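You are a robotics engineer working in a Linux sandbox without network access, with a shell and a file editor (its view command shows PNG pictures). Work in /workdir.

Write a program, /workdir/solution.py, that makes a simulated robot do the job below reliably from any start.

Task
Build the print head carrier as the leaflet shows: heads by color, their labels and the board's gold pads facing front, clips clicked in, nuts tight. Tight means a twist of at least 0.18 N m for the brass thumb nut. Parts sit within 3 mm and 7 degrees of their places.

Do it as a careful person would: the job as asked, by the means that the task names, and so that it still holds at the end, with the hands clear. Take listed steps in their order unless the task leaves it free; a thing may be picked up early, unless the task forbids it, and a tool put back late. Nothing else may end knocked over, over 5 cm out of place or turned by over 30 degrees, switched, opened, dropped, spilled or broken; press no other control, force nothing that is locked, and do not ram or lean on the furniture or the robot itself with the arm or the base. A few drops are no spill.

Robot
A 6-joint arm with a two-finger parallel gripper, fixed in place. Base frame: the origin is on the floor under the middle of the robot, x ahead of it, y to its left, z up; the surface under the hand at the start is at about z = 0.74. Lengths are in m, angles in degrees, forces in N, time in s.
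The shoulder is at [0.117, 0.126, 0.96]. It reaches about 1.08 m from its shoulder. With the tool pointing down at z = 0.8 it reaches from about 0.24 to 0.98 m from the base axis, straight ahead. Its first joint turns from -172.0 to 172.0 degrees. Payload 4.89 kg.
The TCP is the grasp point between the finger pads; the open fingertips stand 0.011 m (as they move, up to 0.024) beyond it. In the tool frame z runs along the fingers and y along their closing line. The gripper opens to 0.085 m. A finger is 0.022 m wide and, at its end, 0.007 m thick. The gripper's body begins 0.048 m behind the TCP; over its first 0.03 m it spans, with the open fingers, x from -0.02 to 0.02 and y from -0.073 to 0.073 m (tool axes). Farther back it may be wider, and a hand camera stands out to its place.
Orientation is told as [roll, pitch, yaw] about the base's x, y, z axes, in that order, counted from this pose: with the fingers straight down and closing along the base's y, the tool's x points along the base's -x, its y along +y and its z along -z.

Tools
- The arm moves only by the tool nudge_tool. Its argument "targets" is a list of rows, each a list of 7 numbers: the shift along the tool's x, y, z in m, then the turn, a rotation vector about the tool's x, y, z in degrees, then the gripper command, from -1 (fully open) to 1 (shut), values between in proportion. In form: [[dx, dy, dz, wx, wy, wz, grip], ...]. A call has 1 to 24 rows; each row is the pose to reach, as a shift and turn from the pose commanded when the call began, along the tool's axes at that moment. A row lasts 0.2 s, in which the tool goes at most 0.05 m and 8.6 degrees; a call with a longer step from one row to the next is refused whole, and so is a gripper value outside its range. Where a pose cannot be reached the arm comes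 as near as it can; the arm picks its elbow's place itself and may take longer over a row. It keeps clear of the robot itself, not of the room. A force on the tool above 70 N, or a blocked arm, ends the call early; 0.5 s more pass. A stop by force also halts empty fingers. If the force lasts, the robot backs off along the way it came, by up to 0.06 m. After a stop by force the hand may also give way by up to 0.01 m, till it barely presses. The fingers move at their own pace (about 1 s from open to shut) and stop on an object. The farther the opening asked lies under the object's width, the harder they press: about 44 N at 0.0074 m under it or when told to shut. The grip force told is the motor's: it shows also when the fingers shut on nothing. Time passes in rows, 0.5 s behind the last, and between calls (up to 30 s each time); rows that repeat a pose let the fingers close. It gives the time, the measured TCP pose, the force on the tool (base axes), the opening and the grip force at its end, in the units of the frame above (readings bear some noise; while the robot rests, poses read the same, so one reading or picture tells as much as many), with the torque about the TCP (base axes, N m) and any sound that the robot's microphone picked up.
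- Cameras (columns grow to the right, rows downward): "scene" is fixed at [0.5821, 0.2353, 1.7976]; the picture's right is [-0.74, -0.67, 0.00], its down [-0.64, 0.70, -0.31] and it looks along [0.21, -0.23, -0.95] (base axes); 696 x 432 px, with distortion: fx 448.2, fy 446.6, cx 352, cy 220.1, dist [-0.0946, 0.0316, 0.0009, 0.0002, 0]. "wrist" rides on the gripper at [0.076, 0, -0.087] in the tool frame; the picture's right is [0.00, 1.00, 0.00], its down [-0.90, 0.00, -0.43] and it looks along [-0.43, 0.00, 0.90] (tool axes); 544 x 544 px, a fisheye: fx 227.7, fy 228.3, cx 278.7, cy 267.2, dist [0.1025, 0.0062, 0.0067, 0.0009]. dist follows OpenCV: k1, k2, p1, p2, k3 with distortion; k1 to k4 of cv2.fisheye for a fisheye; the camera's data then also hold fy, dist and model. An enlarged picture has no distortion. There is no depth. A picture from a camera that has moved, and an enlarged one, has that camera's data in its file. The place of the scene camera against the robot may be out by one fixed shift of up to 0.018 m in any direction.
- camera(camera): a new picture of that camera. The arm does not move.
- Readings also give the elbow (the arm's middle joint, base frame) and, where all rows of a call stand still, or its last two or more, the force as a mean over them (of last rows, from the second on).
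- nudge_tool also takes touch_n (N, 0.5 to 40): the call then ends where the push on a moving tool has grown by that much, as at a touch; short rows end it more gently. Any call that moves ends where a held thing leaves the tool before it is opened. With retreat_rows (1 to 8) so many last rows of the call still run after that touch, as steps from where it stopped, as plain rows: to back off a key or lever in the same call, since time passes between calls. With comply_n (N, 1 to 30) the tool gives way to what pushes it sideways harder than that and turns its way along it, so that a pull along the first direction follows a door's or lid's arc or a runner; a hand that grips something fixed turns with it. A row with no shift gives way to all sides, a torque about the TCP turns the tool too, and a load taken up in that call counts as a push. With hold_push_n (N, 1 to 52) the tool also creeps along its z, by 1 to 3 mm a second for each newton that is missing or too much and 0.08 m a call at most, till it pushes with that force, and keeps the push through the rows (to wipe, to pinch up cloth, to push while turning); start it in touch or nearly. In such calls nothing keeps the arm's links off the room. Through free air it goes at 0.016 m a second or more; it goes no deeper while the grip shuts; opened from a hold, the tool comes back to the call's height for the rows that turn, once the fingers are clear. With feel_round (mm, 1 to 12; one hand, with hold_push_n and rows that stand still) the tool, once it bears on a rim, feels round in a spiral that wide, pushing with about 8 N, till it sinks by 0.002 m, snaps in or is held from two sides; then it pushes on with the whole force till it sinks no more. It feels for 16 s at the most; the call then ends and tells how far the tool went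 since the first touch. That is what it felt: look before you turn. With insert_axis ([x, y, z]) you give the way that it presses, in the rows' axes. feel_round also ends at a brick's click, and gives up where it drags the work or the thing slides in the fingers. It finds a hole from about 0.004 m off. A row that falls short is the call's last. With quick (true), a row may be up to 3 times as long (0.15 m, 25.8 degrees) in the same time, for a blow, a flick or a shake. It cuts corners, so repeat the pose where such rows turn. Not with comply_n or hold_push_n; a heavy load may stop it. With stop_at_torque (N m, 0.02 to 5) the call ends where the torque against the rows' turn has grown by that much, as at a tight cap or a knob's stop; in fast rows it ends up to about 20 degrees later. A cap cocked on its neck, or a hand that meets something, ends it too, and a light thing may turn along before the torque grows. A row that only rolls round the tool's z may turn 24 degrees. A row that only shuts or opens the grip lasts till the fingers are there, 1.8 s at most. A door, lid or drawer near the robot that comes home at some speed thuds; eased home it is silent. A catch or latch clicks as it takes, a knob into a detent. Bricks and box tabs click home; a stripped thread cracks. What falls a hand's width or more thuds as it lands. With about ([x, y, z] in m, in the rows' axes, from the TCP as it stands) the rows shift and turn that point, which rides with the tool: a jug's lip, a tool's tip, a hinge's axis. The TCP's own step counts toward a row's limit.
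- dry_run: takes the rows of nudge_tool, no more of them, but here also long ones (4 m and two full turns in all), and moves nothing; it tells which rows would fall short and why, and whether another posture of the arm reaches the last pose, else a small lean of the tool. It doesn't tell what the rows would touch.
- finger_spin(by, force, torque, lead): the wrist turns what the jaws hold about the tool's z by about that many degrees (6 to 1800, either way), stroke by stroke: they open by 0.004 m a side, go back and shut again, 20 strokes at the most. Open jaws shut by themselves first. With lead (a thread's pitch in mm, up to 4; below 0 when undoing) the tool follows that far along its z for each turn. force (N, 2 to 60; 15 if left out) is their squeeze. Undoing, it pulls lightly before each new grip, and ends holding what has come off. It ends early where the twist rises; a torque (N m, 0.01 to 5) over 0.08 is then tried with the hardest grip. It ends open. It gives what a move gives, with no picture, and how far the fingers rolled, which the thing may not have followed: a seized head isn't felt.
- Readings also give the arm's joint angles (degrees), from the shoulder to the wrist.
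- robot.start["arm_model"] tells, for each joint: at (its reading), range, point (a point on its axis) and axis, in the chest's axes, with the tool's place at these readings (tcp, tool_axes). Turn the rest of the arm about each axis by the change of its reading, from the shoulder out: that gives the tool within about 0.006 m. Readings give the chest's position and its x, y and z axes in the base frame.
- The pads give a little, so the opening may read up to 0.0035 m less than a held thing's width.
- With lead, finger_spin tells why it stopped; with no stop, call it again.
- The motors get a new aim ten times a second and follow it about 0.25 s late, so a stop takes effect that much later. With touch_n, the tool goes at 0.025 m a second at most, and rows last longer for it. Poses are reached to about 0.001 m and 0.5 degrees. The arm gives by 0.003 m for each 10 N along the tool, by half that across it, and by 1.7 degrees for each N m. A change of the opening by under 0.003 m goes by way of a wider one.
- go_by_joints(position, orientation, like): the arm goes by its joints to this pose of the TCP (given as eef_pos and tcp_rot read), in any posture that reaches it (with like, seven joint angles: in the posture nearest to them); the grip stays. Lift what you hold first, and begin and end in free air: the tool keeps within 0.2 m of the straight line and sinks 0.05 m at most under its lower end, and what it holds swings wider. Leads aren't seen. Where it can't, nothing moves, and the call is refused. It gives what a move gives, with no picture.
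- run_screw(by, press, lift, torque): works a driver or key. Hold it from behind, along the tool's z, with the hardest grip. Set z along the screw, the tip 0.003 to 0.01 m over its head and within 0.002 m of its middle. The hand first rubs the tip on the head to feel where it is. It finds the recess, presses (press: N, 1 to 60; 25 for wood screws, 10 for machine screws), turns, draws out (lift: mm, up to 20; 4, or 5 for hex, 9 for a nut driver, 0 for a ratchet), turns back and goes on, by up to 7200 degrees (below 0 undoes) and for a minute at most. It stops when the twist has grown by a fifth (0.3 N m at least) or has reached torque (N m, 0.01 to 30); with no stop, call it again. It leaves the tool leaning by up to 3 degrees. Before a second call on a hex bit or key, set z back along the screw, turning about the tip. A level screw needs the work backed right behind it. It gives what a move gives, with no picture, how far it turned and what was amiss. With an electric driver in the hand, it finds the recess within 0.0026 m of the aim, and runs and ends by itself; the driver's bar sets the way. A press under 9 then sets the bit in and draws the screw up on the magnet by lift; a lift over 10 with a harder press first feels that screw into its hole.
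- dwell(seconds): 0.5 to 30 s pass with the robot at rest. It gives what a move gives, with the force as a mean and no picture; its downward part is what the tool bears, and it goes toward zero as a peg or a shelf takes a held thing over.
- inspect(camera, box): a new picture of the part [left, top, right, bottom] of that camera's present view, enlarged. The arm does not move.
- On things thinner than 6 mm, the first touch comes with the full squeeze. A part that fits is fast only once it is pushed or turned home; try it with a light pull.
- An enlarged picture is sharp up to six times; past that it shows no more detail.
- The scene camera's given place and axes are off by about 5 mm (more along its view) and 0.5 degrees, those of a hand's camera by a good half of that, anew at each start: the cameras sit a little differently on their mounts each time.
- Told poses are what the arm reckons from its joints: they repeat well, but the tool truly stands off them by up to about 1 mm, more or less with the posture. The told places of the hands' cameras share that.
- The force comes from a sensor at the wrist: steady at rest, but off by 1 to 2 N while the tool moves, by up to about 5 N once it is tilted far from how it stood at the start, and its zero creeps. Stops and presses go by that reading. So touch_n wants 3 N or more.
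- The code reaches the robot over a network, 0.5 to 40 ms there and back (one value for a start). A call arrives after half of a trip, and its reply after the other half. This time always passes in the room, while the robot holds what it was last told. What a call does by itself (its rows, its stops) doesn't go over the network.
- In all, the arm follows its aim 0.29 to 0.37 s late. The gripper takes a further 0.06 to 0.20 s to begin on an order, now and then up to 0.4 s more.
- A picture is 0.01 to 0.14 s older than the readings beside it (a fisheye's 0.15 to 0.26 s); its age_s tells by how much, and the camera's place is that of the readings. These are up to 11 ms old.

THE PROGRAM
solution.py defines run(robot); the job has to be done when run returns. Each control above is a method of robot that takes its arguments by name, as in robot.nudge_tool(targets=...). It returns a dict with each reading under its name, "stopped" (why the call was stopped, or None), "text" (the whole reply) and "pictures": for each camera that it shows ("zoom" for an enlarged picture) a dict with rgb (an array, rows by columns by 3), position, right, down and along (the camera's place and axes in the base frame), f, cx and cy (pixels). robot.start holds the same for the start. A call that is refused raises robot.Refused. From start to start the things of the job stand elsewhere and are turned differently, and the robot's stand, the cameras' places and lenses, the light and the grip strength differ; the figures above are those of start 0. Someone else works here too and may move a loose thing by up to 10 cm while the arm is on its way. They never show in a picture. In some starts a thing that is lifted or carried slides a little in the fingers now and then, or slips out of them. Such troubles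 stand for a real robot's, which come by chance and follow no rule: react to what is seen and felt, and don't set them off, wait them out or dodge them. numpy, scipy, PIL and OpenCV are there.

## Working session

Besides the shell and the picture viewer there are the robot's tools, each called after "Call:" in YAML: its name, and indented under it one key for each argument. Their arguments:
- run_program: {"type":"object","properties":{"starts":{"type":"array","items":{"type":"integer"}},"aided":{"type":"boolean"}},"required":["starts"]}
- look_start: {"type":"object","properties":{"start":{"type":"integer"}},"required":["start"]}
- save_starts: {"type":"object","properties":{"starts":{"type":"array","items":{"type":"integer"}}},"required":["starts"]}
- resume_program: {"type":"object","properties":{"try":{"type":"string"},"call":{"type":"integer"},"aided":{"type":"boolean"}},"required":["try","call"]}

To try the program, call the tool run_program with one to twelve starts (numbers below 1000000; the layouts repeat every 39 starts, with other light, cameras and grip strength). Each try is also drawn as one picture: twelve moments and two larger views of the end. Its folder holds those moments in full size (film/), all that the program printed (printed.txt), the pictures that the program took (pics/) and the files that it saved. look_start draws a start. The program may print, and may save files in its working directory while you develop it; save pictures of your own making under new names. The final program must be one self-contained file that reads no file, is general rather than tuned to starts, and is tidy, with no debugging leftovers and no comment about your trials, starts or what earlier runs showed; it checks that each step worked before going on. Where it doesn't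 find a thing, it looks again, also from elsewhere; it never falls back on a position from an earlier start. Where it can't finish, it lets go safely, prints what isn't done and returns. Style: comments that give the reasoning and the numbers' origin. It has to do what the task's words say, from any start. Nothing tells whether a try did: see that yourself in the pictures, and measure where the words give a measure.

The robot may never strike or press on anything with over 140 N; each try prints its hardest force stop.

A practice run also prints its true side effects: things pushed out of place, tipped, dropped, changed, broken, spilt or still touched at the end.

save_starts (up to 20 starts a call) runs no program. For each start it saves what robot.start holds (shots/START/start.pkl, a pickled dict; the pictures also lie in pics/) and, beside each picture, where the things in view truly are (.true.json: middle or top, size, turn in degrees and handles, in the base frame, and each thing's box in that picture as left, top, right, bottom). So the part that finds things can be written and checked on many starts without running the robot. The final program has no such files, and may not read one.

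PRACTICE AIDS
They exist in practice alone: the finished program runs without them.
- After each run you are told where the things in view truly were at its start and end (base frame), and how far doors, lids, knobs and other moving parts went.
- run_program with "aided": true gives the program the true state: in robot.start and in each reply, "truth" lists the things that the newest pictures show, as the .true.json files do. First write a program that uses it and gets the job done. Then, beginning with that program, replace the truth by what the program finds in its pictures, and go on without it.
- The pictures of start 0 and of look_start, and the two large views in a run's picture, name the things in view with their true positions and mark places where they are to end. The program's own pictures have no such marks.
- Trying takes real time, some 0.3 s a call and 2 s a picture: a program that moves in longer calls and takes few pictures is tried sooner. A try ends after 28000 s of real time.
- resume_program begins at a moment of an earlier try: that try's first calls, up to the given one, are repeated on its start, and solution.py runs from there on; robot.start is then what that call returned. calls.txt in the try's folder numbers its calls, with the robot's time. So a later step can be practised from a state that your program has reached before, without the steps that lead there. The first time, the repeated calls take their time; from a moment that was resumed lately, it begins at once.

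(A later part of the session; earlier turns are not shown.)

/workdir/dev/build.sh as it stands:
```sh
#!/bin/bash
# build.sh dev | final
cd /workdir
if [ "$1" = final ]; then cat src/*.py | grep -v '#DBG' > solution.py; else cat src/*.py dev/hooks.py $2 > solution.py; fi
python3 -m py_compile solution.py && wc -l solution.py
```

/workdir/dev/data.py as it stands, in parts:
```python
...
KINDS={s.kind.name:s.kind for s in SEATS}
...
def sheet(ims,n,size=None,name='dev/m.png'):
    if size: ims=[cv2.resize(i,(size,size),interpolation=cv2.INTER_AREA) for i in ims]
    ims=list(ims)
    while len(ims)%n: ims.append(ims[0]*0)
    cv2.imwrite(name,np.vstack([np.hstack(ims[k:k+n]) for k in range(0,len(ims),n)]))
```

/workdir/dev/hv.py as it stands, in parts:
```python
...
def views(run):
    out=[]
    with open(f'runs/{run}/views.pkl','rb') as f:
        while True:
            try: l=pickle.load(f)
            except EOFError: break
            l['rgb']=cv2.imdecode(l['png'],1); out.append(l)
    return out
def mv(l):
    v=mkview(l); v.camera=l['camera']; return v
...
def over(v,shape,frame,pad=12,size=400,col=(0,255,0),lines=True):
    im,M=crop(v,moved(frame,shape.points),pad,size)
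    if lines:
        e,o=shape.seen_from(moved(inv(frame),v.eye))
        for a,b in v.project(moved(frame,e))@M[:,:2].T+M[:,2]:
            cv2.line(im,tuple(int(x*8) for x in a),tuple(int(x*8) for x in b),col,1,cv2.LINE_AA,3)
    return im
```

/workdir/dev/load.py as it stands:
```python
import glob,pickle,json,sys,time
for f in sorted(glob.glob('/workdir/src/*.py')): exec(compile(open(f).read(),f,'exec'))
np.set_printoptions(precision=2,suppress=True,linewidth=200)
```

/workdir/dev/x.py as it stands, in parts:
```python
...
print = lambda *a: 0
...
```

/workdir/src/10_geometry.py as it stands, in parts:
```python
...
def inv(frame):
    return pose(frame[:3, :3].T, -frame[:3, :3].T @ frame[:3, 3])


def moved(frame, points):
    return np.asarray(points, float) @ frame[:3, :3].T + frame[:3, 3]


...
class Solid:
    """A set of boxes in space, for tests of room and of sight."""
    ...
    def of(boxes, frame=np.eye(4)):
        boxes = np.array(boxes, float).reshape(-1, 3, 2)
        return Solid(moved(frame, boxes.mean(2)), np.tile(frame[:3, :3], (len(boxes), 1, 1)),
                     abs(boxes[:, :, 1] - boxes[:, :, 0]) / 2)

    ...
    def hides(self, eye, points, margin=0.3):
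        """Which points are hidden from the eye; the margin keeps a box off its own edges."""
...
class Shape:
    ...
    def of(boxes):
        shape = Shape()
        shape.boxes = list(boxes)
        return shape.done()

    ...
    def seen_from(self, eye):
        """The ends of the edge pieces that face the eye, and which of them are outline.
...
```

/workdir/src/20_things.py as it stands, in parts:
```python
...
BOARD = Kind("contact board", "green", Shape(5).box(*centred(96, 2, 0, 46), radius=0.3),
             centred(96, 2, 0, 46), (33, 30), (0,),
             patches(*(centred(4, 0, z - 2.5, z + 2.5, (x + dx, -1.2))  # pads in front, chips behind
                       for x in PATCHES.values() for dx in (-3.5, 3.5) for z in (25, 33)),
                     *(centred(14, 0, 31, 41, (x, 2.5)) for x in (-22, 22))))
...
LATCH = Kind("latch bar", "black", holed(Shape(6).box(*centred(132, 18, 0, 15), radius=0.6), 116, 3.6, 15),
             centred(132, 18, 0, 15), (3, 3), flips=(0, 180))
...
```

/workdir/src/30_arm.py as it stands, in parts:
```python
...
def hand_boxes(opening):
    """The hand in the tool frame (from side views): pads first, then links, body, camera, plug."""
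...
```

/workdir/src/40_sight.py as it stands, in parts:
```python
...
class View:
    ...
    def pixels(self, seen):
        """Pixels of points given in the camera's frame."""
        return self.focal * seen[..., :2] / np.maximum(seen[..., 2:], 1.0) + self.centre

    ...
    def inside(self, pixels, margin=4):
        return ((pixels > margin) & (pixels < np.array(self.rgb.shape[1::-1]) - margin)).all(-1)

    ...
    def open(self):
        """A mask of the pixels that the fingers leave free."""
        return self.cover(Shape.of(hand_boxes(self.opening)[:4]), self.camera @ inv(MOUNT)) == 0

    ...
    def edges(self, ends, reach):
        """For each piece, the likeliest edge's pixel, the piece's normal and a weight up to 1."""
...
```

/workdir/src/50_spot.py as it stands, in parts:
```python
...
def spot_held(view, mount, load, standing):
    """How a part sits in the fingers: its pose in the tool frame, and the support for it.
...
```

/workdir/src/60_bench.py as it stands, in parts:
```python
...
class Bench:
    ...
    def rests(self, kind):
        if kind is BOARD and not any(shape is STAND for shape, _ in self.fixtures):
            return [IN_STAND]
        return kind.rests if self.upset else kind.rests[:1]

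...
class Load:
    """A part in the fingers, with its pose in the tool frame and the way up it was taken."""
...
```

```bash
cd /workdir && cat src/70_job.py
```

```text
# ---------------------------------------------------------------------------
# The job
# ---------------------------------------------------------------------------

THREAD = 6.0  # the turns from the stud's tip down to the cover, at a pitch of 1 mm
# Where to try when a part meets its pocket's rim; a chamfer takes in about 0.7 mm.
SEARCH = [(0, 0)] + [(size * x, size * y) for size, ways in (
    (0.7, 4), (1.5, 8), (2.8, 4)) for x, y in (
    (0, -1), (0, 1), (1, 0), (-1, 0), (0.8, -0.8), (-0.8, 0.8), (0.8, 0.8), (-0.8, -0.8))[:ways]]


class Setback(Exception):
    """A step didn't work, but it can be tried anew."""


class Impasse(Exception):
    """There is no way to go on."""


class Job:
    def __init__(self, robot):
        self.robot, self.hand = robot, Hand(robot)
        self.arm, self.eye = self.hand.arm, Eye(self.hand)
        self.bench = self.plan = self.load = None
        self.fallen = None  # the kind of a part that has slipped out, and where that was
        self.ready = None  # a part whose pose is known, where one picture wouldn't tell it
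        self.top = Z  # which way the top of the last part faced as it was set down

    # ----- Moving

    def travel(self, goal, grip=None):
        """Goes to the goal at 0.2 m/s, or at half of that with a part in the fingers."""
        stations = self.plan.route(self.hand.aim, goal, max(grip or 0, self.hand.opening), self.load)
        arrived = self.hand.go(*stations, step=21 if self.load else 42, grip=grip)
        dbg("travel stopped", self.hand.reply["stopped"], self.hand.measured[:3, 3]) if not arrived else 0  #DBG
        self.check_hold()
        if not arrived:
            self.rise()
            raise Setback("the arm was stopped on its way")

    def feel_to(self, *stations, step=5.0, force=6.0):
        """Goes slowly through the stations; tells whether it got there without a touch."""
        arrived = self.hand.go(*stations, step=step, touch_n=force)
        self.check_hold()
        return arrived

    def rise(self, straight=16.0):
        """Goes straight up by so much, then on to the height for travel."""
        low, high = self.plan.way_up(self.hand.aim, self.load.hanging if self.load else 30, straight)
        for station, step in ((low, 8), (high, 21 if self.load else 42)):
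            self.hand.go(station, step=step)
            self.check_hold()

    # ----- Looking

    def find_carrier(self):
        """Looks for the carrier from above the bench, then measures it from all round."""
        for x, y in ((660, 90), (560, 90), (740, 90), (660, 250), (660, -70)):
            self.hand.go(tool_pose((x, y, TABLE + 310), 0, 14))
            carrier = spot_carrier(self.eye.wide())
            if carrier is None:
                continue
            views = []
            # Far-apart places pin down the carrier's yaw, far-apart yaws the camera's mount.
            for yaw, x, y in ((0, -70, -30), (-75, -50, 20), (-150, -50, -20), (0, 70, -30),
                              (75, 50, 20), (150, 50, -20)):
                tool = tool_pose(moved(carrier, [x, y, 150]), heading(carrier) + 90 + yaw)
                if self.arm.spare(tool) > 5 and self.hand.go(tool):
                    views.append(self.eye.at(moved(carrier, corners((-100, 100, -75, 75, 7, DECK))), 0))
                    keep("cal", views[-1])  #DBG
            carrier, error, support = calibrate(views, carrier)
            if support > 0.6 and len(views) > 3:
                self.eye.error, self.bench = error, Bench(carrier)
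                self.plan = Planner(self.arm, self.bench)
                dbg("carrier", carrier[:2, 3], heading(carrier))  #DBG
                return
        raise Impasse("the carrier wasn't found")

    def survey(self, offset=0):
        """Overlapping wide views of the whole bench, from high enough to clear the leaflet."""
        views = []
        for y, lean, xs in ((-170, 0, (380, 130, -130, -380)), (20, 10, (-400, -200, 0, 200, 380))):
            for x in xs:
                place = moved(self.bench.carrier, [min(x + offset, 380), y - abs(offset), 310])
                tool = tool_pose(place, np.degrees(np.arctan2(place[1], place[0])) / 2, lean)
                self.travel(self.plan.within_reach(tool), FULL_OPENING)
                views.append(self.eye.wide())
                keep("survey", views[-1])  #DBG
        if len(self.bench.fixtures) == 1:
            leaflet = spot_leaflet(views, self.bench.carrier)
            if leaflet is not None:
                self.bench.fixtures.append((LEAFLET, leaflet @ LEAFLET_LEAN))
        self.bench.update(views)
        dbg("survey missing", [s.kind.name for s in SEATS if self.bench.lacks(s.kind)])  #DBG

    def look_round(self, kind, place, wary=False, again=True):
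        """Looks for a part from all round a place, and tells whether it was found.

        Unless `wary`, one good sighting on the bare bench is enough.
        One that lies on the carrier or leans on something is then moved to the bare bench.
        """
        guess, tried, views = Part(kind, kind.rests[-1], shift(*place[:2], TABLE + 20)), [], []
        for _ in range(4):
            tried.append(self.plan.look_pose(guess, self.hand.aim, tried))
            self.travel(tried[-1], FULL_OPENING)
            views.append(self.eye.at(guess.middle + corners(centred(210, 210, 0, 0)), 0))
            keep("round", views[-1], kind=kind.name, truth=_TRUTH[0], carrier=self.bench.carrier, at=place, n=len(self.bench.fitted))  #DBG
            for part in self.bench.update(views[-1:]):
                if part.kind is kind and (wary or part.solid.gap(self.bench.obstacles(part)) < 8):
                    part.merit = min(part.merit, SURE)  # one view can't tell whether it lies on its neighbour
            if not wary and not self.bench.lacks(kind, SURE):
                return True
        doubtful = self.bench.doubtful(kind)
        part = spot_fallen(views, kind, place, self.bench.obstacles(*doubtful), doubtful)
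        dbg("look round", kind.name, part.merit, part.raised, part.rest.tipped, part.spot[2, 2], against_truth(self, part))  #DBG
        if again and 0.3 < part.merit < 0.75 and norm((part.middle - place)[:2]) > 45:
            return self.look_round(kind, part.middle, wary, False)  # it was at the edge of the views
        if part.merit < SURE - 0.05:
            return False
        self.bench.parts = [p for p in self.bench.parts if p not in doubtful] + [part]
        if kind is BOARD and not part.rest.tipped:  # on its edge it can be taken as it is
            self.ready = part
        elif part.raised:
            self.move(part, self.plan.restage(part))
        return True

    def search(self, kind):
        """Searches the whole bench for a part, and then the carrier and whatever has its colour."""
        for offset in (0, 60, -60):
            self.survey(offset)
            if not self.bench.lacks(kind, SURE):
                return
            self.bench.upset |= self.bench.lacks(kind)
            for place in [part.middle for part in self.bench.doubtful(kind)] + [self.bench.carrier[:3, 3]]:
                if self.look_round(kind, place):
                    return

    def examine(self, kind, near=None):
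        """A part of this kind, seen close up just now, with its sides told apart."""
        tried, last, trust, searches = [], None, 0.0, 0
        for attempt in range(10):
            if searches < 2 and not any(part.kind is kind for part in self.bench.parts):
                searches += 1
                self.search(kind)
            if self.ready and self.ready.kind is kind:
                return self.ready
            known = [part for part in self.bench.parts if part.kind is kind]
            if not known:
                break
            part = min(known, key=lambda p: norm(p.middle - self.arm.base) - 1000 * p.merit
                       if near is None else norm(p.middle - near))
            tried.append(self.plan.look_pose(part, self.hand.aim, tried))
            self.travel(tried[-1], FULL_OPENING)
            view = self.eye.at(part.middle + corners(centred(110, 110, -10, 10)), 0)
            keep("look " + kind.name, view)  #DBG
            seen = [p for p in self.bench.update([view]) if p.kind is kind and p.merit > SURE - 0.05 * attempt]
            dbg("examine", kind.name, [(p.merit, p.rest.tipped, against_truth(self, p)) for p in seen])  #DBG
            if not seen:  # it may have been moved, or lie on something
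                self.bench.update([self.eye.at(part.middle + corners(centred(240, 240, 0, 0)), 0)])
                if part in self.bench.parts and (attempt % 2 or part.merit < 0.45):
                    self.bench.parts.remove(part)
                if self.bench.upset and (attempt % 2 or self.bench.lacks(kind)):
                    self.look_round(kind, part.middle, wary=True)
                continue
            sighting = min(seen, key=lambda p: norm(p.middle - part.middle))
            part, lead = sighting.oriented(view, self.bench.rests(kind))
            if kind is LATCH and part.frame[:3, 2] @ self.top < 0:  # no picture tells its top
                part = Part(kind, part.rest if part.rest.tipped else UPTURNED, part.spot @ turn(Z, 180), part.merit)
            self.bench.parts[self.bench.parts.index(sighting)] = part
            # A narrow lead wants a second look from elsewhere; looks that agree add up.
            trust = lead + (trust if last and kind.alike(last.frame, part.frame) else -trust)
            if trust > 0.33 - 0.03 * attempt:
                return part
            last = part
        raise Impasse(f"the {kind.name} wasn't found")

    def look_in_hand(self, standing):
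        view = self.eye.at(moved(self.hand.aim, self.load.points), 22)
        keep("A" if standing else "B", view, held=self.load.held, mount=self.eye.mount, kind=self.load.kind.name)  #DBG
        held, support = spot_held(view, self.eye.mount, self.load, standing)
        if support > 0.55:
            self.load.held = held

    def sight_seat(self, goal):
        """The goal as the camera sees it from here, so that the arm's own error drops out."""
        view = self.eye.at(moved(goal, self.load.shape.points), 35)
        keep("seat", view, held=self.load.held, goal=goal, mount=self.eye.mount, carrier=self.bench.carrier, n=len(self.bench.fitted), kind=self.load.kind.name)  #DBG
        world = inv(view.camera)
        around = Solid.join([view.hand, self.load.shape.at(inv(self.eye.mount) @ self.load.held)] + [
            seat.kind.shape.at(world @ self.bench.carrier @ seat.frame) for seat in self.bench.fitted])
        offset, support = fit(CARRIER, [view], lambda v, _: world @ shift(v) @ self.bench.carrier,
                              [0.4, 0.4, 0.3], [1, 0.7, 0.5], [around], 1)
        dbg("seat", offset, support, "told-aim", untwist(inv(self.hand.aim) @ view.told @ inv(MOUNT)))  #DBG
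        return shift(offset) @ goal

    # ----- Handling

    def holds(self, load):
        """Whether the fingers have stopped on the part; the pads give by up to 3.5 mm."""
        return self.hand.opening > max(self.hand.grip + 1, load.width - 3.5)

    def check_hold(self):
        """Raises a setback if the fingers have lost their part, and notes where to look for it."""
        load = self.load
        if not load:
            return
        if "left the tool" in (self.hand.reply["stopped"] or ""):
            self.hand.rows([self.hand.aim] * 3)  # time for empty fingers to shut
        if not self.holds(load):
            dbg("LOST", load.kind.name, self.hand.measured[:3, 3], self.hand.heard)  #DBG
            self.fallen = load.kind, self.hand.measured[:3, 3]
            self.load, self.bench.upset = None, True
            self.rise()
            raise Setback(f"the {load.kind.name} slipped out of the fingers")

    def pick(self, part, grasp, opening):
        tool, name = part.frame @ grasp.taking, part.kind.name
        load = Load(part.kind, part.rest, inv(grasp.holding), grasp.width)
        low, high = self.plan.way_up(tool, load.hanging)
        if part is self.ready:
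            self.ready = None
        self.travel(high, opening)
        if not self.feel_to(low, tool):
            dbg("touch on way to grasp", self.hand.reply["stopped"], self.hand.measured[:3, 3] - tool[:3, 3])  #DBG
            self.hand.go(high)
            raise Setback(f"something was in the way of the {name}")
        if part.kind is BOARD and not load.thin:
            # Its edges are only 2 mm high: the fingertips have to slide along the bench, and a
            # hard squeeze would force the board out under them.
            self.feel_to(shift(0, 0, -6) @ tool, step=1.0, force=4)
            dbg("felt bench", self.hand.measured[:3, 3] - tool[:3, 3], self.hand.force)  #DBG
            self.hand.go(shift(0, 0, (fingertip(grasp.width) - fingertip(opening)) / 3) @ self.hand.measured)
            self.hand.set_grip(grasp.width - 3.5)
        else:
            self.hand.set_grip(0)
        dbg("gripped", grasp.width, self.hand.opening, self.hand.reply["grasp_force"], untwist(inv(tool) @ self.hand.measured), self.hand.force)  #DBG
        if not self.holds(load) or self.hand.opening > grasp.width + (4 if part.raised else 1.8):
            self.hand.set_grip(opening)
            self.rise()
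            raise Setback(f"the fingers missed the {name}")
        self.bench.parts.remove(part)
        if part.rest is IN_STAND:
            self.bench.fixtures.append((STAND, part.frame))
        # The pads centre the part; along them it stays where it stood.
        load.held[[0, 2], 3] += (inv(self.hand.measured) @ tool)[[0, 2], 3]
        self.load = load
        if not part.raised:
            self.look_in_hand(standing=True)
        self.rise()

    def let_go(self, spare, straight=16.0):
        self.hand.set_grip(self.load.width + spare)
        self.load = None
        self.rise(straight)

    def set_down(self, frame, rest):
        load = self.load
        tool = frame @ inv(load.held)
        low, high = self.plan.way_up(tool, load.hanging)
        self.travel(high)
        if self.feel_to(low, shift(0, 0, 4) @ tool):
            self.feel_to(shift(0, 0, -5) @ tool, step=1.0, force=4)
        dbg("set down", untwist(inv(tool) @ self.hand.measured), self.hand.force, self.hand.reply["stopped"])  #DBG
        self.let_go(10)
        self.bench.parts.append(Part(load.kind, rest, frame @ inv(rest.frame)))
        self.top = frame[:3, 2]

    def drag(self, part):
        """Draws a fallen part out of a tight place, by the fingertips' friction on its top."""
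        plan = self.plan.dragging(part)
        if plan:
            tool, way = plan
            low, high = self.plan.way_up(tool, 30, 25)
            self.travel(high, 0)
            self.feel_to(low, shift(0, 0, -8) @ tool, step=2, force=5)
            dbg("drag", way, self.hand.measured[:3, 3] - tool[:3, 3], self.hand.force)  #DBG
            self.feel_to(shift(way - Z) @ self.hand.aim, step=3, force=15)
            dbg("dragged", self.hand.measured[:3, 3] - tool[:3, 3], self.hand.force)  #DBG
            self.rise()
            self.bench.parts.remove(part)
            self.ready, self.fallen = None, (part.kind, part.middle + way)

    def move(self, part, plan):
        if not plan:
            if self.bench.upset and part.rest is not IN_STAND:
                self.drag(part)
            raise Setback(f"no way was found to take the {part.kind.name}")
        grasp, opening, frame, rest = plan
        dbg("restage", grasp.cost, opening, frame[:3, 3], part.rest.tipped, rest.tipped, part.frame[2, :3] @ grasp.taking[:3, :3])  #DBG
        self.pick(part, grasp, opening)
        self.set_down(frame, rest)

    def put_aside(self):
        """Sets down what is still in the fingers, at a free spot."""
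        self.rise()
        load, obstacles = self.load, self.bench.obstacles()
        rest = BOARD.rests[0] if load.thin else load.rest
        frame = self.plan.place_for(self.plan.free_frames(rest, self.hand.aim[:3, 3], obstacles),
                                    inv(load.held), load.width, obstacles)
        if frame is None:
            raise Impasse(f"there is no room to set the {load.kind.name} down")
        self.set_down(frame, rest)
        if load.thin:  # without its stand it may fall flat
            self.fallen, self.bench.upset = (BOARD, self.bench.parts.pop().middle), True

    def take(self, seat):
        """Gets a part for this seat into the fingers; gives the pose that it has to go to."""
        for _ in range(6):
            part = self.examine(seat.kind)
            direct = self.plan.direct(part, seat)
            if direct:
                grasp, opening, goal = direct
                dbg("direct", grasp.cost, opening)  #DBG
                self.pick(part, grasp, opening)
                return goal
            plan = None if part is self.ready and part.kind is BOARD else self.plan.restage(part)
            neighbour = not plan and self.plan.blocker(part, seat)
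            if neighbour:
                dbg("blocker", neighbour.kind.name)  #DBG
                part = self.examine(neighbour.kind, neighbour.middle)
                plan = self.plan.restage(part)
            self.move(part, plan)
            if part.kind is BOARD or self.bench.parts[-1].rest is ON_END:
                self.ready = self.bench.parts[-1]
        raise Setback(f"no way was found to take the {seat.kind.name}")

    # ----- Fitting

    def height_over(self, goal):
        return (self.hand.measured @ self.load.held)[2, 3] - goal[2, 3]

    def state(self, tag, goal):  #DBG
        dbg(tag, "off", moved(inv(self.bench.carrier), (self.hand.measured @ self.load.held)[:3, 3]) - moved(inv(self.bench.carrier), goal[:3, 3]), "F", self.hand.force, self.hand.reply["torque"], self.hand.opening, self.hand.reply["stopped"], self.hand.heard)  #DBG

    def on_stud(self):
        """Whether the nut has caught on its stud: it then holds against a nudge with some 5 N."""
        aim, before = self.hand.aim, self.hand.force
        self.hand.go(aim @ shift(0, 2, 0), step=1)
        held = (before - self.hand.force) @ aim[:3, 1]
        dbg("on stud", held)  #DBG
        self.hand.go(aim, step=1)
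        return held > 2.5

    def find_way_in(self, seat, goal, offsets):
        """Lowers the part at each offset in turn; gives the tool's pose at the seat once it goes in."""
        height = seat.entry + 1.5
        for x, y in offsets:
            tool = shift(self.bench.carrier[:3, :2] @ [x, y + seat.bias]) @ goal @ inv(self.load.held)
            self.hand.go(shift(0, 0, max(0, height + 2.5 - self.height_over(goal))) @ self.hand.aim,
                         shift(0, 0, height + 2.5) @ tool)
            self.feel_to(*(shift(0, 0, z) @ tool for z in (max(height - 7, 3), 3, -4)), step=1.3, force=8)
            height = self.height_over(goal)
            self.state(f"down {x} {y}", goal)  #DBG
            if self.on_stud() if seat.kind is NUT else height < 3.5 or "snap" in self.hand.heard:
                return tool
        return None

    def click_in(self, tool):
        """Pushes till the catch clicks; one that was silent has to bear a light pull."""
        for depth, force in ((6, 16), (11, 28)):
            self.feel_to(shift(0, 0, -depth) @ tool, step=1.3, force=force)
            self.state("pushed", tool @ self.load.held)  #DBG
            if "snap" in self.hand.heard:
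                return True
        self.hand.go(tool, step=2)
        resting = self.hand.force[2]
        self.hand.go(shift(0, 0, 3) @ tool, step=1)
        self.state("pulled", tool @ self.load.held)  #DBG
        if self.hand.force[2] > min(resting, 0) - 4:
            return False
        self.feel_to(shift(0, 0, -4) @ tool, step=1.3, force=16)
        return True

    def tighten(self):
        """Spins the nut down its stud; tells whether the twist rose past the 0.18 N m asked for."""
        turned = 0.0
        for _ in range(8):
            reply = self.hand.note(self.robot.finger_spin(by=1800, lead=1.0, torque=0.2))
            turned += reply["fingers rolled"]
            dbg("spun", turned, reply["stopped"], self.hand.measured[:3, 3])  #DBG
            # A twist that rises well before the thread's end is a snag, not the seat.
            if "rose to the torque" in (reply["stopped"] or "") and turned > 0.8 * 360 * THREAD:
                # Some more for a margin; a weak grip slips before that, which does no harm.
                self.hand.note(self.robot.finger_spin(by=240, lead=1.0, torque=0.3))
                dbg("margin", self.hand.reply["fingers rolled"], self.hand.reply["stopped"])  #DBG
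                return True
        return False

    def insert(self, seat, goal, offsets):
        """Brings the held part home and lets go of it; tells whether it went in."""
        load = self.load

        def approach():
            return self.plan.way_up(goal @ inv(load.held), load.hanging, seat.entry + 4)

        self.travel(self.plan.backdrop(approach()[1], load))
        self.look_in_hand(standing=False)
        low, high = approach()
        self.travel(high)
        self.feel_to(low)
        self.hand.heard = ""
        tool = self.find_way_in(seat, self.sight_seat(goal), offsets)
        if tool is None:
            self.rise(seat.entry)
            return False
        if seat.clicks and not self.click_in(tool):
            self.rise(seat.entry + 4)
            self.put_aside()
            if load.kind is LATCH and self.bench.upset:
                self.top = -Z  # it may have landed upside down
            raise Setback(f"the {load.kind.name} didn't click in")
        tight = seat.kind is not NUT or self.tighten()
        self.let_go(12 if seat.kind is NUT else 6)
        if not tight:
            raise Impasse("the nut didn't tighten")
        self.bench.fitted.append(seat)
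        keep("done", self.eye.at(moved(goal, load.shape.points), 25), goal=goal, n=len(self.bench.fitted), carrier=self.bench.carrier, kind=load.kind.name)  #DBG
        return True

    def fit(self, seat):
        for _ in range(15):
            try:
                if self.load:
                    self.put_aside()
                if self.fallen:
                    (kind, place), self.fallen = self.fallen, None
                    if not self.look_round(kind, place):
                        self.search(kind)
                goal = self.take(seat)
                # A part that doesn't go in may have slid in the fingers: measure it once more.
                if self.insert(seat, goal, SEARCH[:9]) or self.insert(seat, goal, SEARCH):
                    return
                raise Setback(f"the {seat.kind.name} didn't go in")
            except Setback as setback:
                print(f"Trying again: {setback}.")
                dbg("SETBACK", setback)  #DBG
        raise Impasse(f"the {seat.kind.name} couldn't be fitted")

    def withdraw(self):
        """Leaves the hand empty and clear of the work."""
        if self.load:
            self.put_aside()
        self.travel(tool_pose(moved(self.bench.carrier, [0, -220, 280]), 0), FULL_OPENING)


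def run(robot):
    job, done = Job(robot), 0
    try:
        job.find_carrier()
        job.survey()
        for seat in SEATS:
            dbg("=====", seat.kind.name, job.hand.reply["t"])  #DBG
            job.fit(seat)
            done += 1
    except (Setback, Impasse, robot.Refused) as trouble:
        print(f"Stopped: {trouble}. Not done: {', '.join(seat.kind.name for seat in SEATS[done:])}.")
    try:
        if job.bench:
            job.withdraw()
    except (Setback, Impasse, robot.Refused) as trouble:
        print(f"The hand couldn't withdraw: {trouble}.")
```

```bash
cd /workdir && cat dev/f9.py && echo ---- && cat dev/f8.py && echo ---- && cat dev/hv.py && echo ---- && cat dev/hooks.py && cat dev/sub.py dev/short.sh; ls runs
```

```text
exec(open('dev/hv.py').read())
ims=[]
def dbg(*a): print('  ',*[np.round(x,2) if not isinstance(x,str) else x for x in a])
for run,name in (('032_start94','latch bar'),('032_start93','contact board')):
    for i,l in [(i,l) for i,l in enumerate(views(run)) if l['tag'] in 'AB' and l['kind']==name][:3]:
        v=mv(l); k=KINDS[name]; load=Load(k,k.rests[0],l['held'],18 if k is LATCH else 2); print(run,i,l['tag'])
        held,s=spot_held(v,l['mount'],load,l['tag']=='A')
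        ims.append(over(v,k.shape,v.camera@inv(l['mount'])@held,30,430))
sheet(ims,3)
----
exec(open('dev/layout.py').read())
for run,i,s in (('031_start81',29,3),('031_start85',17,7),('031_start84',23,6)):
    LL=views(run); l=LL[i]; kind=KINDS[l['kind']]; arm,B,P=world(s); B.carrier=l['carrier']; B.fixtures=[(CARRIER,B.carrier)]
    B.parts=[p for p in B.parts if p.kind is not kind]
    p=spot_fallen([mv(m) for m in LL[i:i+4]],kind,l['at'],B.obstacles(),[]); B.parts.append(p); t0=time.time()
    m=P.restage(p); print(run,m and (m[0].cost,m[1],lean_tilt(p.frame@m[0].taking)),time.time()-t0)
    t0=time.time(); d=P.dragging(p); print('drag',d and (lean_tilt(d[0]),heading(d[0]),B.carrier[:3,:3].T@d[1]),time.time()-t0)
----
exec(open('dev/data.py').read())
def dbg(*a): pass
def views(run):
    out=[]
    with open(f'runs/{run}/views.pkl','rb') as f:
        while True:
            try: l=pickle.load(f)
            except EOFError: break
            l['rgb']=cv2.imdecode(l['png'],1); out.append(l)
    return out
def mv(l):
    v=mkview(l); v.camera=l['camera']; return v
CAL=pickle.load(open('dev/cal14.pkl','rb'))
def mv14(run,l):
    v=mkview(l,CAL[run][1]); return v
def crop(v,pts,pad=12,size=400,im=None):
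    px=v.project(pts); c=(px.max(0)+px.min(0))/2; h=np.ptp(px,axis=0).max()/2+pad; k=size/2/h
    M=np.float32([[k,0,size/2-k*c[0]],[0,k,size/2-k*c[1]]])
    if im is None: im=(255*(v.rgb/255.)**0.7).astype(np.uint8)[...,::-1].copy()
    return cv2.warpAffine(im,M,(size,size),flags=cv2.INTER_CUBIC),M
def over(v,shape,frame,pad=12,size=400,col=(0,255,0),lines=True):
    im,M=crop(v,moved(frame,shape.points),pad,size)
    if lines:
        e,o=shape.seen_from(moved(inv(frame),v.eye))
        for a,b in v.project(moved(frame,e))@M[:,:2].T+M[:,2]:
            cv2.line(im,tuple(int(x*8) for x in a),tuple(int(x*8) for x in b),col,1,cv2.LINE_AA,3)
    return im
----


import pickle, time, re
np.set_printoptions(precision=2, suppress=True, linewidth=250, legacy="1.25")
_LOG, _OUT, _T0 = [], open("dbg.txt", "w"), time.time()
def _fmt(a):
    if isinstance(a, (float, np.floating)): return f"{a:.2f}"
    if isinstance(a, (list, tuple)): return "[" + " ".join(_fmt(x) for x in a) + "]"
    return re.sub(r" +", " ", str(a))
def dbg(*a):
    _OUT.write(f"{time.time()-_T0:4.0f} " + " ".join(_fmt(x) for x in a) + "\n"); _OUT.flush()
def keep(tag, v, **kw):
    _LOG.append(tag); dbg("  pic", len(_LOG) - 1, tag) if tag not in ("cal", "survey") else 0
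    with open("views.pkl", "ab") as f:
        pickle.dump(dict(tag=tag, png=cv2.imencode(".png", v.rgb)[1], f=v.focal, c=v.centre, told=v.told, camera=v.camera, tool=v.tool, opening=v.opening, **kw), f)
def said(r):
    return {k: v for k, v in r.items() if k not in ("t", "eef_pos", "tcp_rot", "contact_force", "torque", "opening", "grasp_force", "joint angles", "elbow", "chest position", "chest axes", "stopped", "text", "pictures", "truth", "arm_model") and v}
_TRUTH = [[]]
def against_truth(job, p):
    c = [t for t in _TRUTH[0] if t["name"] == p.kind.name]
    if not c: return ""
    t = min(c, key=lambda t: norm(1000 * np.array(t["centre"]) - p.middle))
    return np.r_[p.middle - 1000 * np.array(t["centre"]), (heading(p.frame) - t["yaw"] + 180) % 360 - 180, t["tilt"]]
class _Spy:
    def __init__(s, robot): s.r, s.start, s.Refused, s.n = robot, robot.start, robot.Refused, 0
    def __getattr__(s, name):
        def call(**kw):
            if time.time() - _T0 > LIMIT: raise RuntimeError("dev time limit")
            r = getattr(s.r, name)(**kw); s.n += 1
            if r.get("stopped") and "70" in r["text"] and "as much as was asked" not in r["stopped"]: dbg("STOP", s.n, r["stopped"], r.get("eef_pos"), r.get("contact_force"))
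            if "out of reach" in r.get("text", "") and name == "nudge_tool": dbg("REACH", s.n, r["text"][:300], r["joint angles"])
            if r.get("truth") and r.get("pictures"): _TRUTH[0] = r["truth"]
            return r
        return call
_run = run
def run(robot):
    import traceback
    try: _run(_Spy(robot))
    except Exception: dbg("CRASH", traceback.format_exc())
VERB = False
LIMIT = 1500
def sub(f,a,b):
    s=open(f).read(); assert s.count(a)==1,(f,a,s.count(a)); open(f,'w').write(s.replace(a,b))
#!/bin/bash
# short.sh run-glob : the recovery story of runs
for d in /workdir/runs/$1; do echo "--- $d"; grep -E "=====|STOP|REACH|LOST|drag|SETBACK|look round|restage|examine|missing|blocker|CRASH|Error|touch on|travel stopped|margin|felt bench" $d/dbg.txt | sed -E 's/stopped in row.*//; s/ +/ /g' | cut -c1-110 | awk '/=====/{if(n>3)printf "%s",b; b=""; n=0} {b=b $0 "\n"; n++} END{if(n>3)printf "%s",b}' | head -${2:-60}; tail -n1 $d/dbg.txt | cut -c1-100; done
002_start1
003_start1
004_start1
005_start5
006_start1
007_start1
008_start0
008_start15
008_start8
008_start9
009_start1
009_start10
009_start11
009_start12
009_start13
009_start14
009_start2
009_start3
009_start4
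009_start5
009_start6
009_start7
010_start5
010_start7
011_start5
013_start7
014_start0
014_start1
014_start10
014_start11
014_start12
014_start2
014_start3
014_start4
014_start6
014_start9
015_start8
016_start6
017_start6
018_start6
019_start11
019_start15
020_start15
021_start10
021_start13
021_start14
021_start15
021_start16
021_start17
021_start18
021_start19
021_start4
021_start8
022_start40
022_start41
023_start42
023_start44
024_start43
024_start45
025_start46
025_start49
026_start50
026_start52
027_start53
027_start54
028_start55
028_start56
029_start57
029_start58
030_start47
030_start48
031_start78
031_start79
031_start80
031_start81
031_start82
031_start83
031_start84
031_start85
031_start86
031_start87
031_start88
031_start97
032_start117
032_start118
032_start119
032_start120
032_start121
032_start123
032_start124
032_start128
032_start90
032_start91
032_start93
032_start94
```

```bash
cd /workdir && cat dev/data.py | head -40; grep -n -A40 "===== latch" runs/032_start94/dbg.txt | cut -c1-190 | head -70
```

```text
exec(open('dev/load.py').read())
KINDS={s.kind.name:s.kind for s in SEATS}
def mkview(l,E=np.eye(4)):
    t=l['told'];v=View(dict(rgb=l['rgb'],f=l['f'],cx=l['c'][0],cy=l['c'][1],right=t[:3,0],down=t[:3,1],along=t[:3,2],position=t[:3,3]/1000),l['tool'],l.get('opening',85));v.camera=v.told@E;return v
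def truth(s):
    th={}
    for c in('scene','wrist'):
        for t in json.load(open(f'shots/{s%39}/pics/000_{c}.true.json'))['things']: th[(t['name'],tuple(t['centre']))]=t
    return [(KINDS[t['name']],shift(t['centre'][0]*1000,t['centre'][1]*1000,t['foot_top_z'][0]*1000)@turn(Z,t['yaw'])) for t in th.values()]
def draw(view,shape,frame,col=(0,255,0),im=None):
    if im is None: im=(255*(view.rgb/255.)**0.7).astype(np.uint8)[...,::-1].copy()
    e,o=shape.seen_from(moved(inv(frame),view.eye))
    for a,b in view.project(moved(frame,e)):
        cv2.line(im,tuple(int(x) for x in np.clip(a,-999,2000)*8),tuple(int(x) for x in np.clip(b,-999,2000)*8),col,1,cv2.LINE_AA,3)
    return im
def sheet(ims,n,size=None,name='dev/m.png'):
    if size: ims=[cv2.resize(i,(size,size),interpolation=cv2.INTER_AREA) for i in ims]
    ims=list(ims)
    while len(ims)%n: ims.append(ims[0]*0)
    cv2.imwrite(name,np.vstack([np.hstack(ims[k:k+n]) for k in range(0,len(ims),n)]))
252:1236 ===== latch bar 1122.00
253-1239  pic 92 look latch bar
254-1240 examine latch bar [[0.98 0 [ 0.69 0.18 0.5 179.95 0. ]]]
255-1240 oriented [[0 0.98 0.00]]
256-1240 restage 9.82 32.00 [ 854.88 -150.65 740. ] 0 0 [ 0. 0.14 -0.99]
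257-1248 gripped 18.00 18.80 24.90 [-0.17 -0.14 -0.26 -0.2 -0.19 -0.08] [ 0.1 -0.5 1. ]
258-1249  pic 93 A
259-1249 in hand A [-1.59 0.54 0.16 0.04 0.12 -0.08] 0.87
260-1270 set down [-0. 0.29 -0.11 0.04 -0.18 0.13] [ 0. -0.3 0.4] stopped in row 8: the force on the tool changed by as much as was asked; the commanded pose now lies on the row's line, as f
261-1276  pic 94 look latch bar
262-1277 examine latch bar [[0.95 0 [ 0.32 -0.28 0.5 -0.08 0. ]]]
263-1277 oriented [[0 0.95 0.00]]
264-1277 direct 1.52 32.00
265-1284 gripped 18.00 18.00 24.30 [0.12 0.26 0.35 0.1 0.2 0.02] [ 0.8 -0.7 1.3]
266-1285  pic 95 A
267-1286 in hand A [ 4.32 0.07 0.07 0. -0.01 -0.02] 0.93
268-1299  pic 96 B
269-1299 in hand B [ 0.06 -0.05 -0.01 -0. 0. -0.01] 1.00
270-1305  pic 97 seat
271-1306 seat [ 0.36 -0.25 0.69] 0.79 told-aim [-0.09 -0.12 -0.35 0.04 -0.03 0.15]
272-1309 down 0 0 off [0.24 0.28 8.66] F [ 0.6 -0.4 0.9] [0.12 0.03 -0.02] 18.00 stopped in row 9: the force on the tool changed by as much as was asked; the commanded pose now lies on the r
273-1312 down 0.0 -0.7 off [ 0.04 -0.79 8.76] F [1. 0. 1.4] [0.00 0.08 0.01] 18.00 stopped in row 7: the force on the tool changed by as much as was asked; the commanded pose now lies on the
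274-1316 down 0.0 0.7 off [-0.11 0.81 8.66] F [ 0.2 -0.7 0.8] [0.10 -0.01 0.01] 18.00 stopped in row 8: the force on the tool changed by as much as was asked; the commanded pose now lies on 
275-1319 down 0.7 0.0 off [0.59 0.01 8.66] F [ 0.8 -0.6 0.9] [0.11 0.04 -0.02] 18.00 stopped in row 7: the force on the tool changed by as much as was asked; the commanded pose now lies on t
276-1322 down -0.7 0.0 off [-0.71 0.21 8.66] F [ 0.7 -0.3 0.8] [0.08 0.04 -0.01] 18.00 stopped in row 8: the force on the tool changed by as much as was asked; the commanded pose now lies on
277-1326 down 0.0 -1.5 off [-0.11 -1.49 8.76] F [1.3 0.1 1.3] [-0.01 0.15 -0.01] 18.00 stopped in row 7: the force on the tool changed by as much as was asked; the commanded pose now lies on
278-1330 down 0.0 1.5 off [-0.01 1.41 8.66] F [ 0.3 -0.1 0.6] [0.03 -0.03 -0.01] 18.00 stopped in row 8: the force on the tool changed by as much as was asked; the commanded pose now lies on
279-1333 down 1.5 0.0 off [ 1.19 -0.19 8.86] F [ 1.2 -0.1 0.9] [0.01 0.10 0.02] 18.00 stopped in row 7: the force on the tool changed by as much as was asked; the commanded pose now lies on 
280-1336 down -1.5 0.0 off [-1.41 0.21 9.06] F [0.2 0.2 0.6] [-0.01 -0.02 0.01] 18.00 stopped in row 7: the force on the tool changed by as much as was asked; the commanded pose now lies on 
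281-1343 bias [ 0.4 -0.27 -0.27] [ 0.55 -0.1 -0.21]
282-1343  pic 98 B
283-1343 in hand B [ 0.04 -0.01 0. -0. 0.01 -0.04] 0.99
284-1349  pic 99 seat
285-1349 seat [0.38 0.14 0.26] 0.57 told-aim [-0.09 0.04 0.04 0.01 0. 0.01]
286-1353 down 0 0 off [-0.26 0.57 9.19] F [ 0.6 -0.5 1.1] [0.12 0.03 -0.01] 18.00 stopped in row 9: the force on the tool changed by as much as was asked; the commanded pose now lies on the 
287-1356 down 0.0 -0.7 off [ 0.54 -0.23 9.29] F [ 0.2 -0.6 0.9] [0.10 -0.02 0.01] 18.00 stopped in row 8: the force on the tool changed by as much as was asked; the commanded pose now lies o
288-1359 down 0.0 0.7 off [0.44 1.17 9.09] F [ 0.9 -0.2 0.4] [0.04 0.07 0.01] 18.00 stopped in row 7: the force on the tool changed by as much as was asked; the commanded pose now lies on th
289-1363 down 0.7 0.0 off [0.44 0.77 9.29] F [-0.4 -0.2 0.9] [0.02 -0.12 -0.01] 18.00 stopped in row 8: the force on the tool changed by as much as was asked; the commanded pose now lies on 
290-1365 down -0.7 0.0 off [-1.06 0.67 9.09] F [ 0.8 -0.6 0.9] [0.09 0.06 0.00] 18.00 stopped in row 7: the force on the tool changed by as much as was asked; the commanded pose now lies on 
291-1369 down 0.0 -1.5 off [-0.06 -1.33 9.39] F [ 0.7 -0.2 0.8] [0.02 0.03 0.00] 18.00 stopped in row 7: the force on the tool changed by as much as was asked; the commanded pose now lies on
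292-1372 down 0.0 1.5 off [-0.26 1.82 9.09] F [ 0.5 -0.5 1. ] [-0.04 0.02 0.03] 18.00 stopped in row 7: the force on the tool changed by as much as was asked; the commanded pose now lies on 
```

```bash
cd /workdir && python3 dev/f9.py
```

```text
032_start94 93 A
   in hand A [-1.59  0.54  0.16  0.04  0.12 -0.08] 0.87
032_start94 95 A
   in hand A [ 4.32  0.07  0.07  0.   -0.01 -0.02] 0.93
032_start94 96 B
   in hand B [ 0.06 -0.05 -0.01 -0.    0.   -0.01] 1.0
032_start93 75 A
   in hand A [-1.73  0.6  -0.07  0.02 -0.02 -0.22] 0.94
032_start93 76 B
   in hand B [ 0.1   0.17 -0.04 -0.22  0.    0.2 ] 0.81
032_start93 78 B
   in hand B [ 1.44 -0.15  1.79  0.   -0.08 -0.52] 0.73
```

```bash
cd /workdir && cat > dev/f10.py <<'E'
exec(open('dev/hv.py').read())
ims=[]
L=views('032_start94')
for i in (93,95,96):
    l=L[i]; v=mv(l); k=LATCH
    fr=v.camera@inv(l['mount'])@l['held']
    ims.append(over(v,k.shape,fr,30,620,lines=False)); ims.append(over(v,k.shape,fr,30,620))
sheet(ims,2)
E
python3 dev/f10.py
```

```text
(no output)
```

View /workdir/dev/m.png

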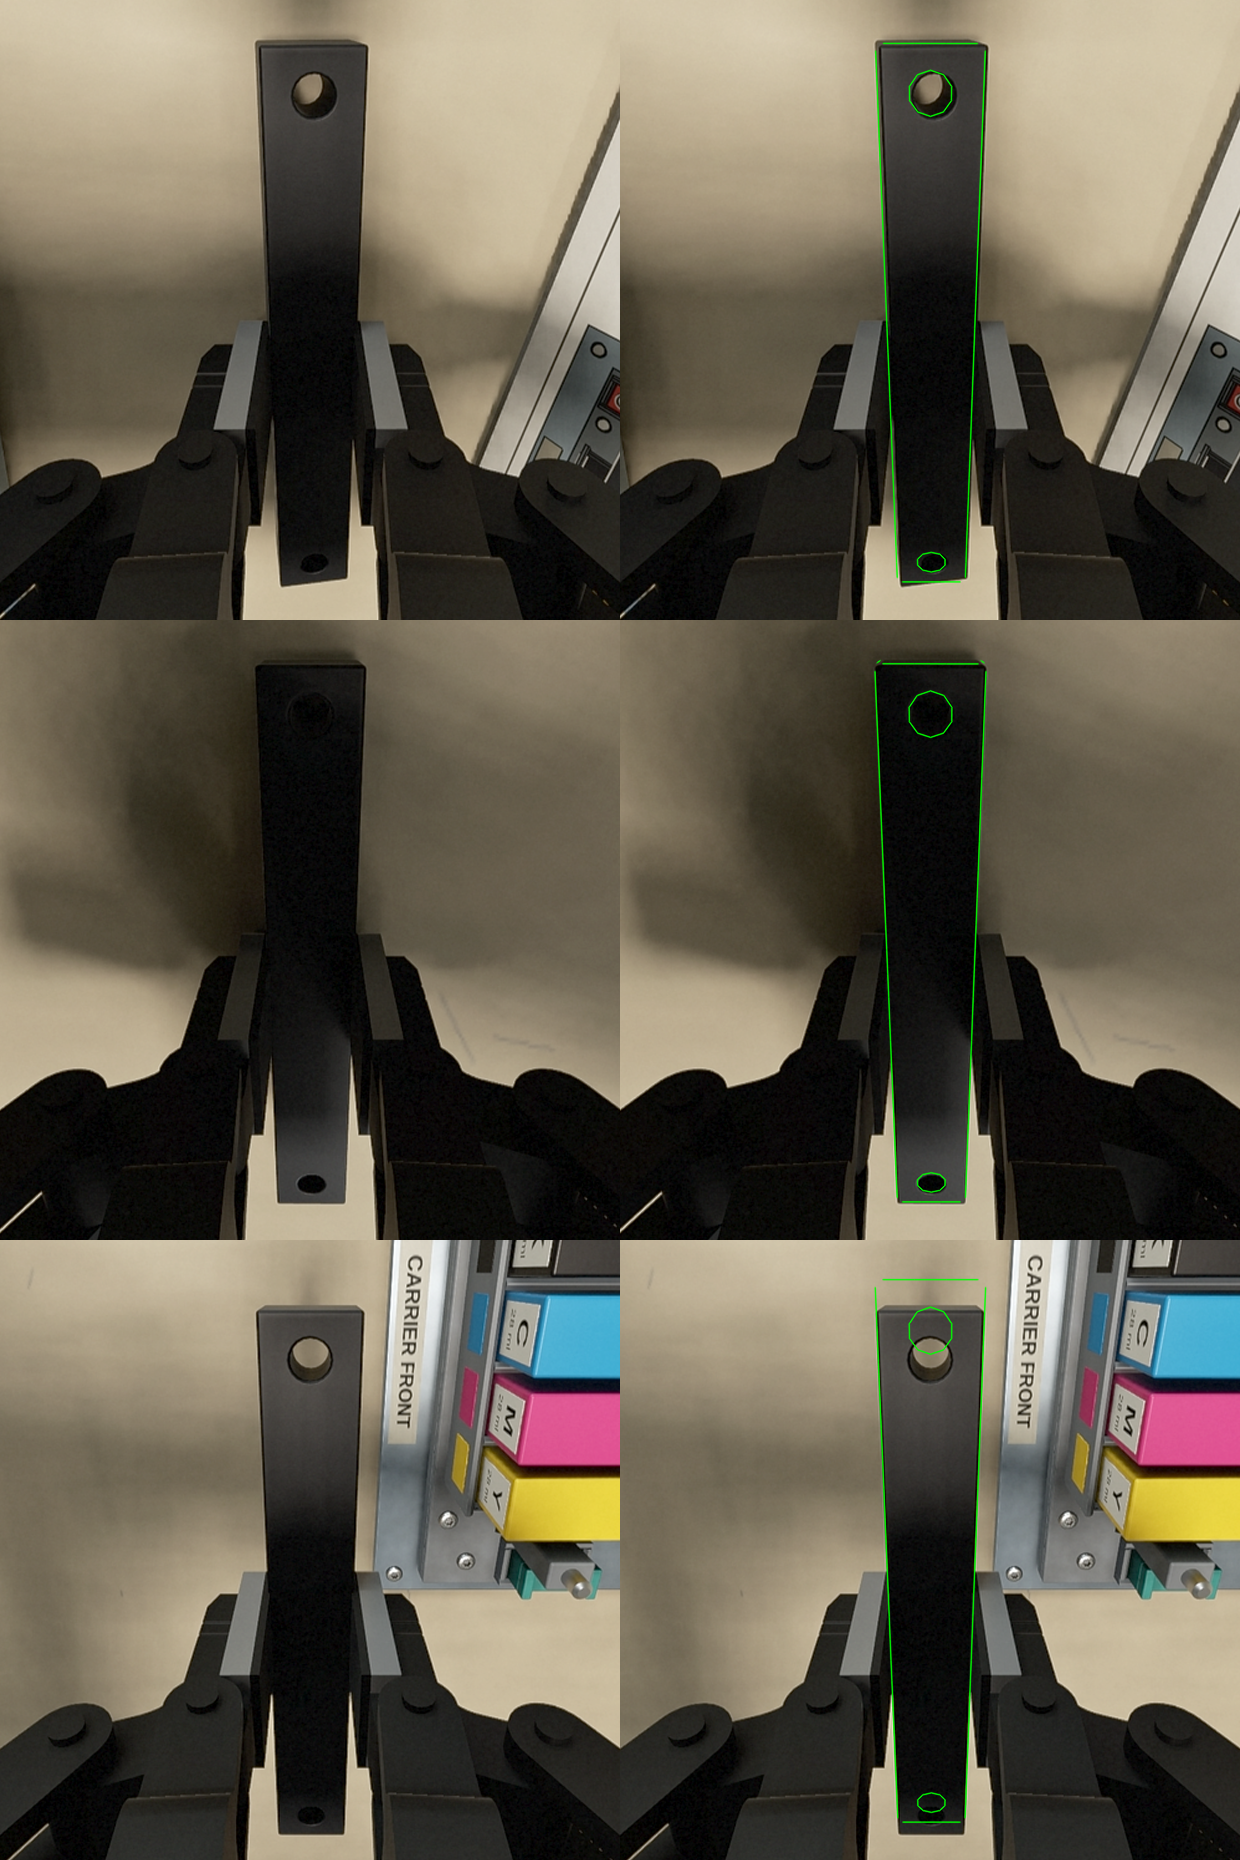

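```bash
cd /workdir && cat > dev/f11.py <<'E'
exec(open('dev/hv.py').read())
L=views('032_start94')
for i in (95,96):
    l=L[i]; v=mv(l); k=LATCH
    fr=inv(l['mount'])@l['held']
    ends,outline=k.shape.seen_from(inv(fr)[:3,3]); seen=moved(fr,ends); px=v.pixels(seen)
    bl=Solid.of(hand_boxes(v.opening)[:11], inv(l['mount']))
    hid=bl.hides(np.zeros(3),seen.mean(1),-0.3); ins=v.inside(px).all(1)
    found,normal,w=v.edges(px,max(1.5,0.5*v.focal/seen[:,:,2].mean()))
    print(i,v.rgb.shape,inv(fr)[:3,3])
    for e,o,h,n,ww,f,p,s in zip(ends,outline,hid,normal,w,found,px,ins):
        if abs(n[1])>0.5 and abs(e[0,0])>63: print(e.mean(0),o,h,s,n,round(ww,2),f-p.mean(0))
E
python3 dev/f11.py
```

```text
95 (544, 544, 3) [-71.14   0.38 109.57]
[-65.82  -5.13  14.82] False False True [-0.  1.] 1.0 [-0.    0.88]
[-65.82   0.    14.82] False False True [-0.  1.] 1.0 [-0.    0.88]
[-65.82   5.13  14.82] False False True [-0.  1.] 1.0 [-0.    0.88]
[65.74 -5.13 14.89] True True True [0. 1.] 1.0 [0.   1.18]
[65.74  0.   14.89] True True True [0. 1.] 1.0 [0.   1.27]
[65.74  5.13 14.89] True True True [0. 1.] 1.0 [0.   1.48]
[-65.93  -8.69  10.6 ] True False True [-0.54 -0.84] 0.0 [1.57 2.47]
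[-65.92   8.71  10.6 ] True False True [-0.57  0.82] 0.0 [ 1.48 -2.12]
96 (544, 544, 3) [-66.8    0.34 109.66]
[-65.82  -5.13  14.82] False False True [0. 1.] 0.0 [-0.   -2.98]
[-65.82   0.    14.82] False False True [0. 1.] 0.0 [-0.   -1.68]
[-65.82   5.13  14.82] False False True [0. 1.] 0.0 [0.   1.01]
[65.75 -5.13 14.89] True False True [0. 1.] 0.52 [-0.   -0.21]
[65.75  0.   14.89] True False True [0. 1.] 1.0 [0.   1.14]
[65.75  5.13 14.89] True False True [0. 1.] 0.5 [-0.   -0.57]
```

```bash
cd /workdir && cat dev/load.py; cat > dev/f12.py <<'E'
exec(open('dev/hv.py').read())
import glob,sys
out={}
def dbg(*a): global last; last=a
for d in sorted(glob.glob('runs/02[2-9]*')+glob.glob('runs/030*')+glob.glob('runs/032_start9*')):
    run=d[5:]
    try: L=views(run)
    except Exception as e: continue
    for i,l in enumerate(L):
        if l['tag'] in ('A','B') and 'kind' in l:
            k=KINDS[l['kind']]; v=mv(l); load=Load(k,k.rests[0],l['held'],2 if k is BOARD and l['opening']<8 else 18)
            held,s=spot_held(v,l['mount'],load,l['tag']=='A'); out[run,i]=(l['tag'],k.name,last[2],s)
pickle.dump(out,open(sys.argv[1],'wb'))
E
dev/build.sh dev; time python3 dev/f12.py dev/old12.pkl
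```

```text
import glob,pickle,json,sys,time
for f in sorted(glob.glob('/workdir/src/*.py')): exec(compile(open(f).read(),f,'exec'))
np.set_printoptions(precision=2,suppress=True,linewidth=200)
2086 solution.py
real	0m39.139s
user	0m38.237s
sys	0m1.004s
```

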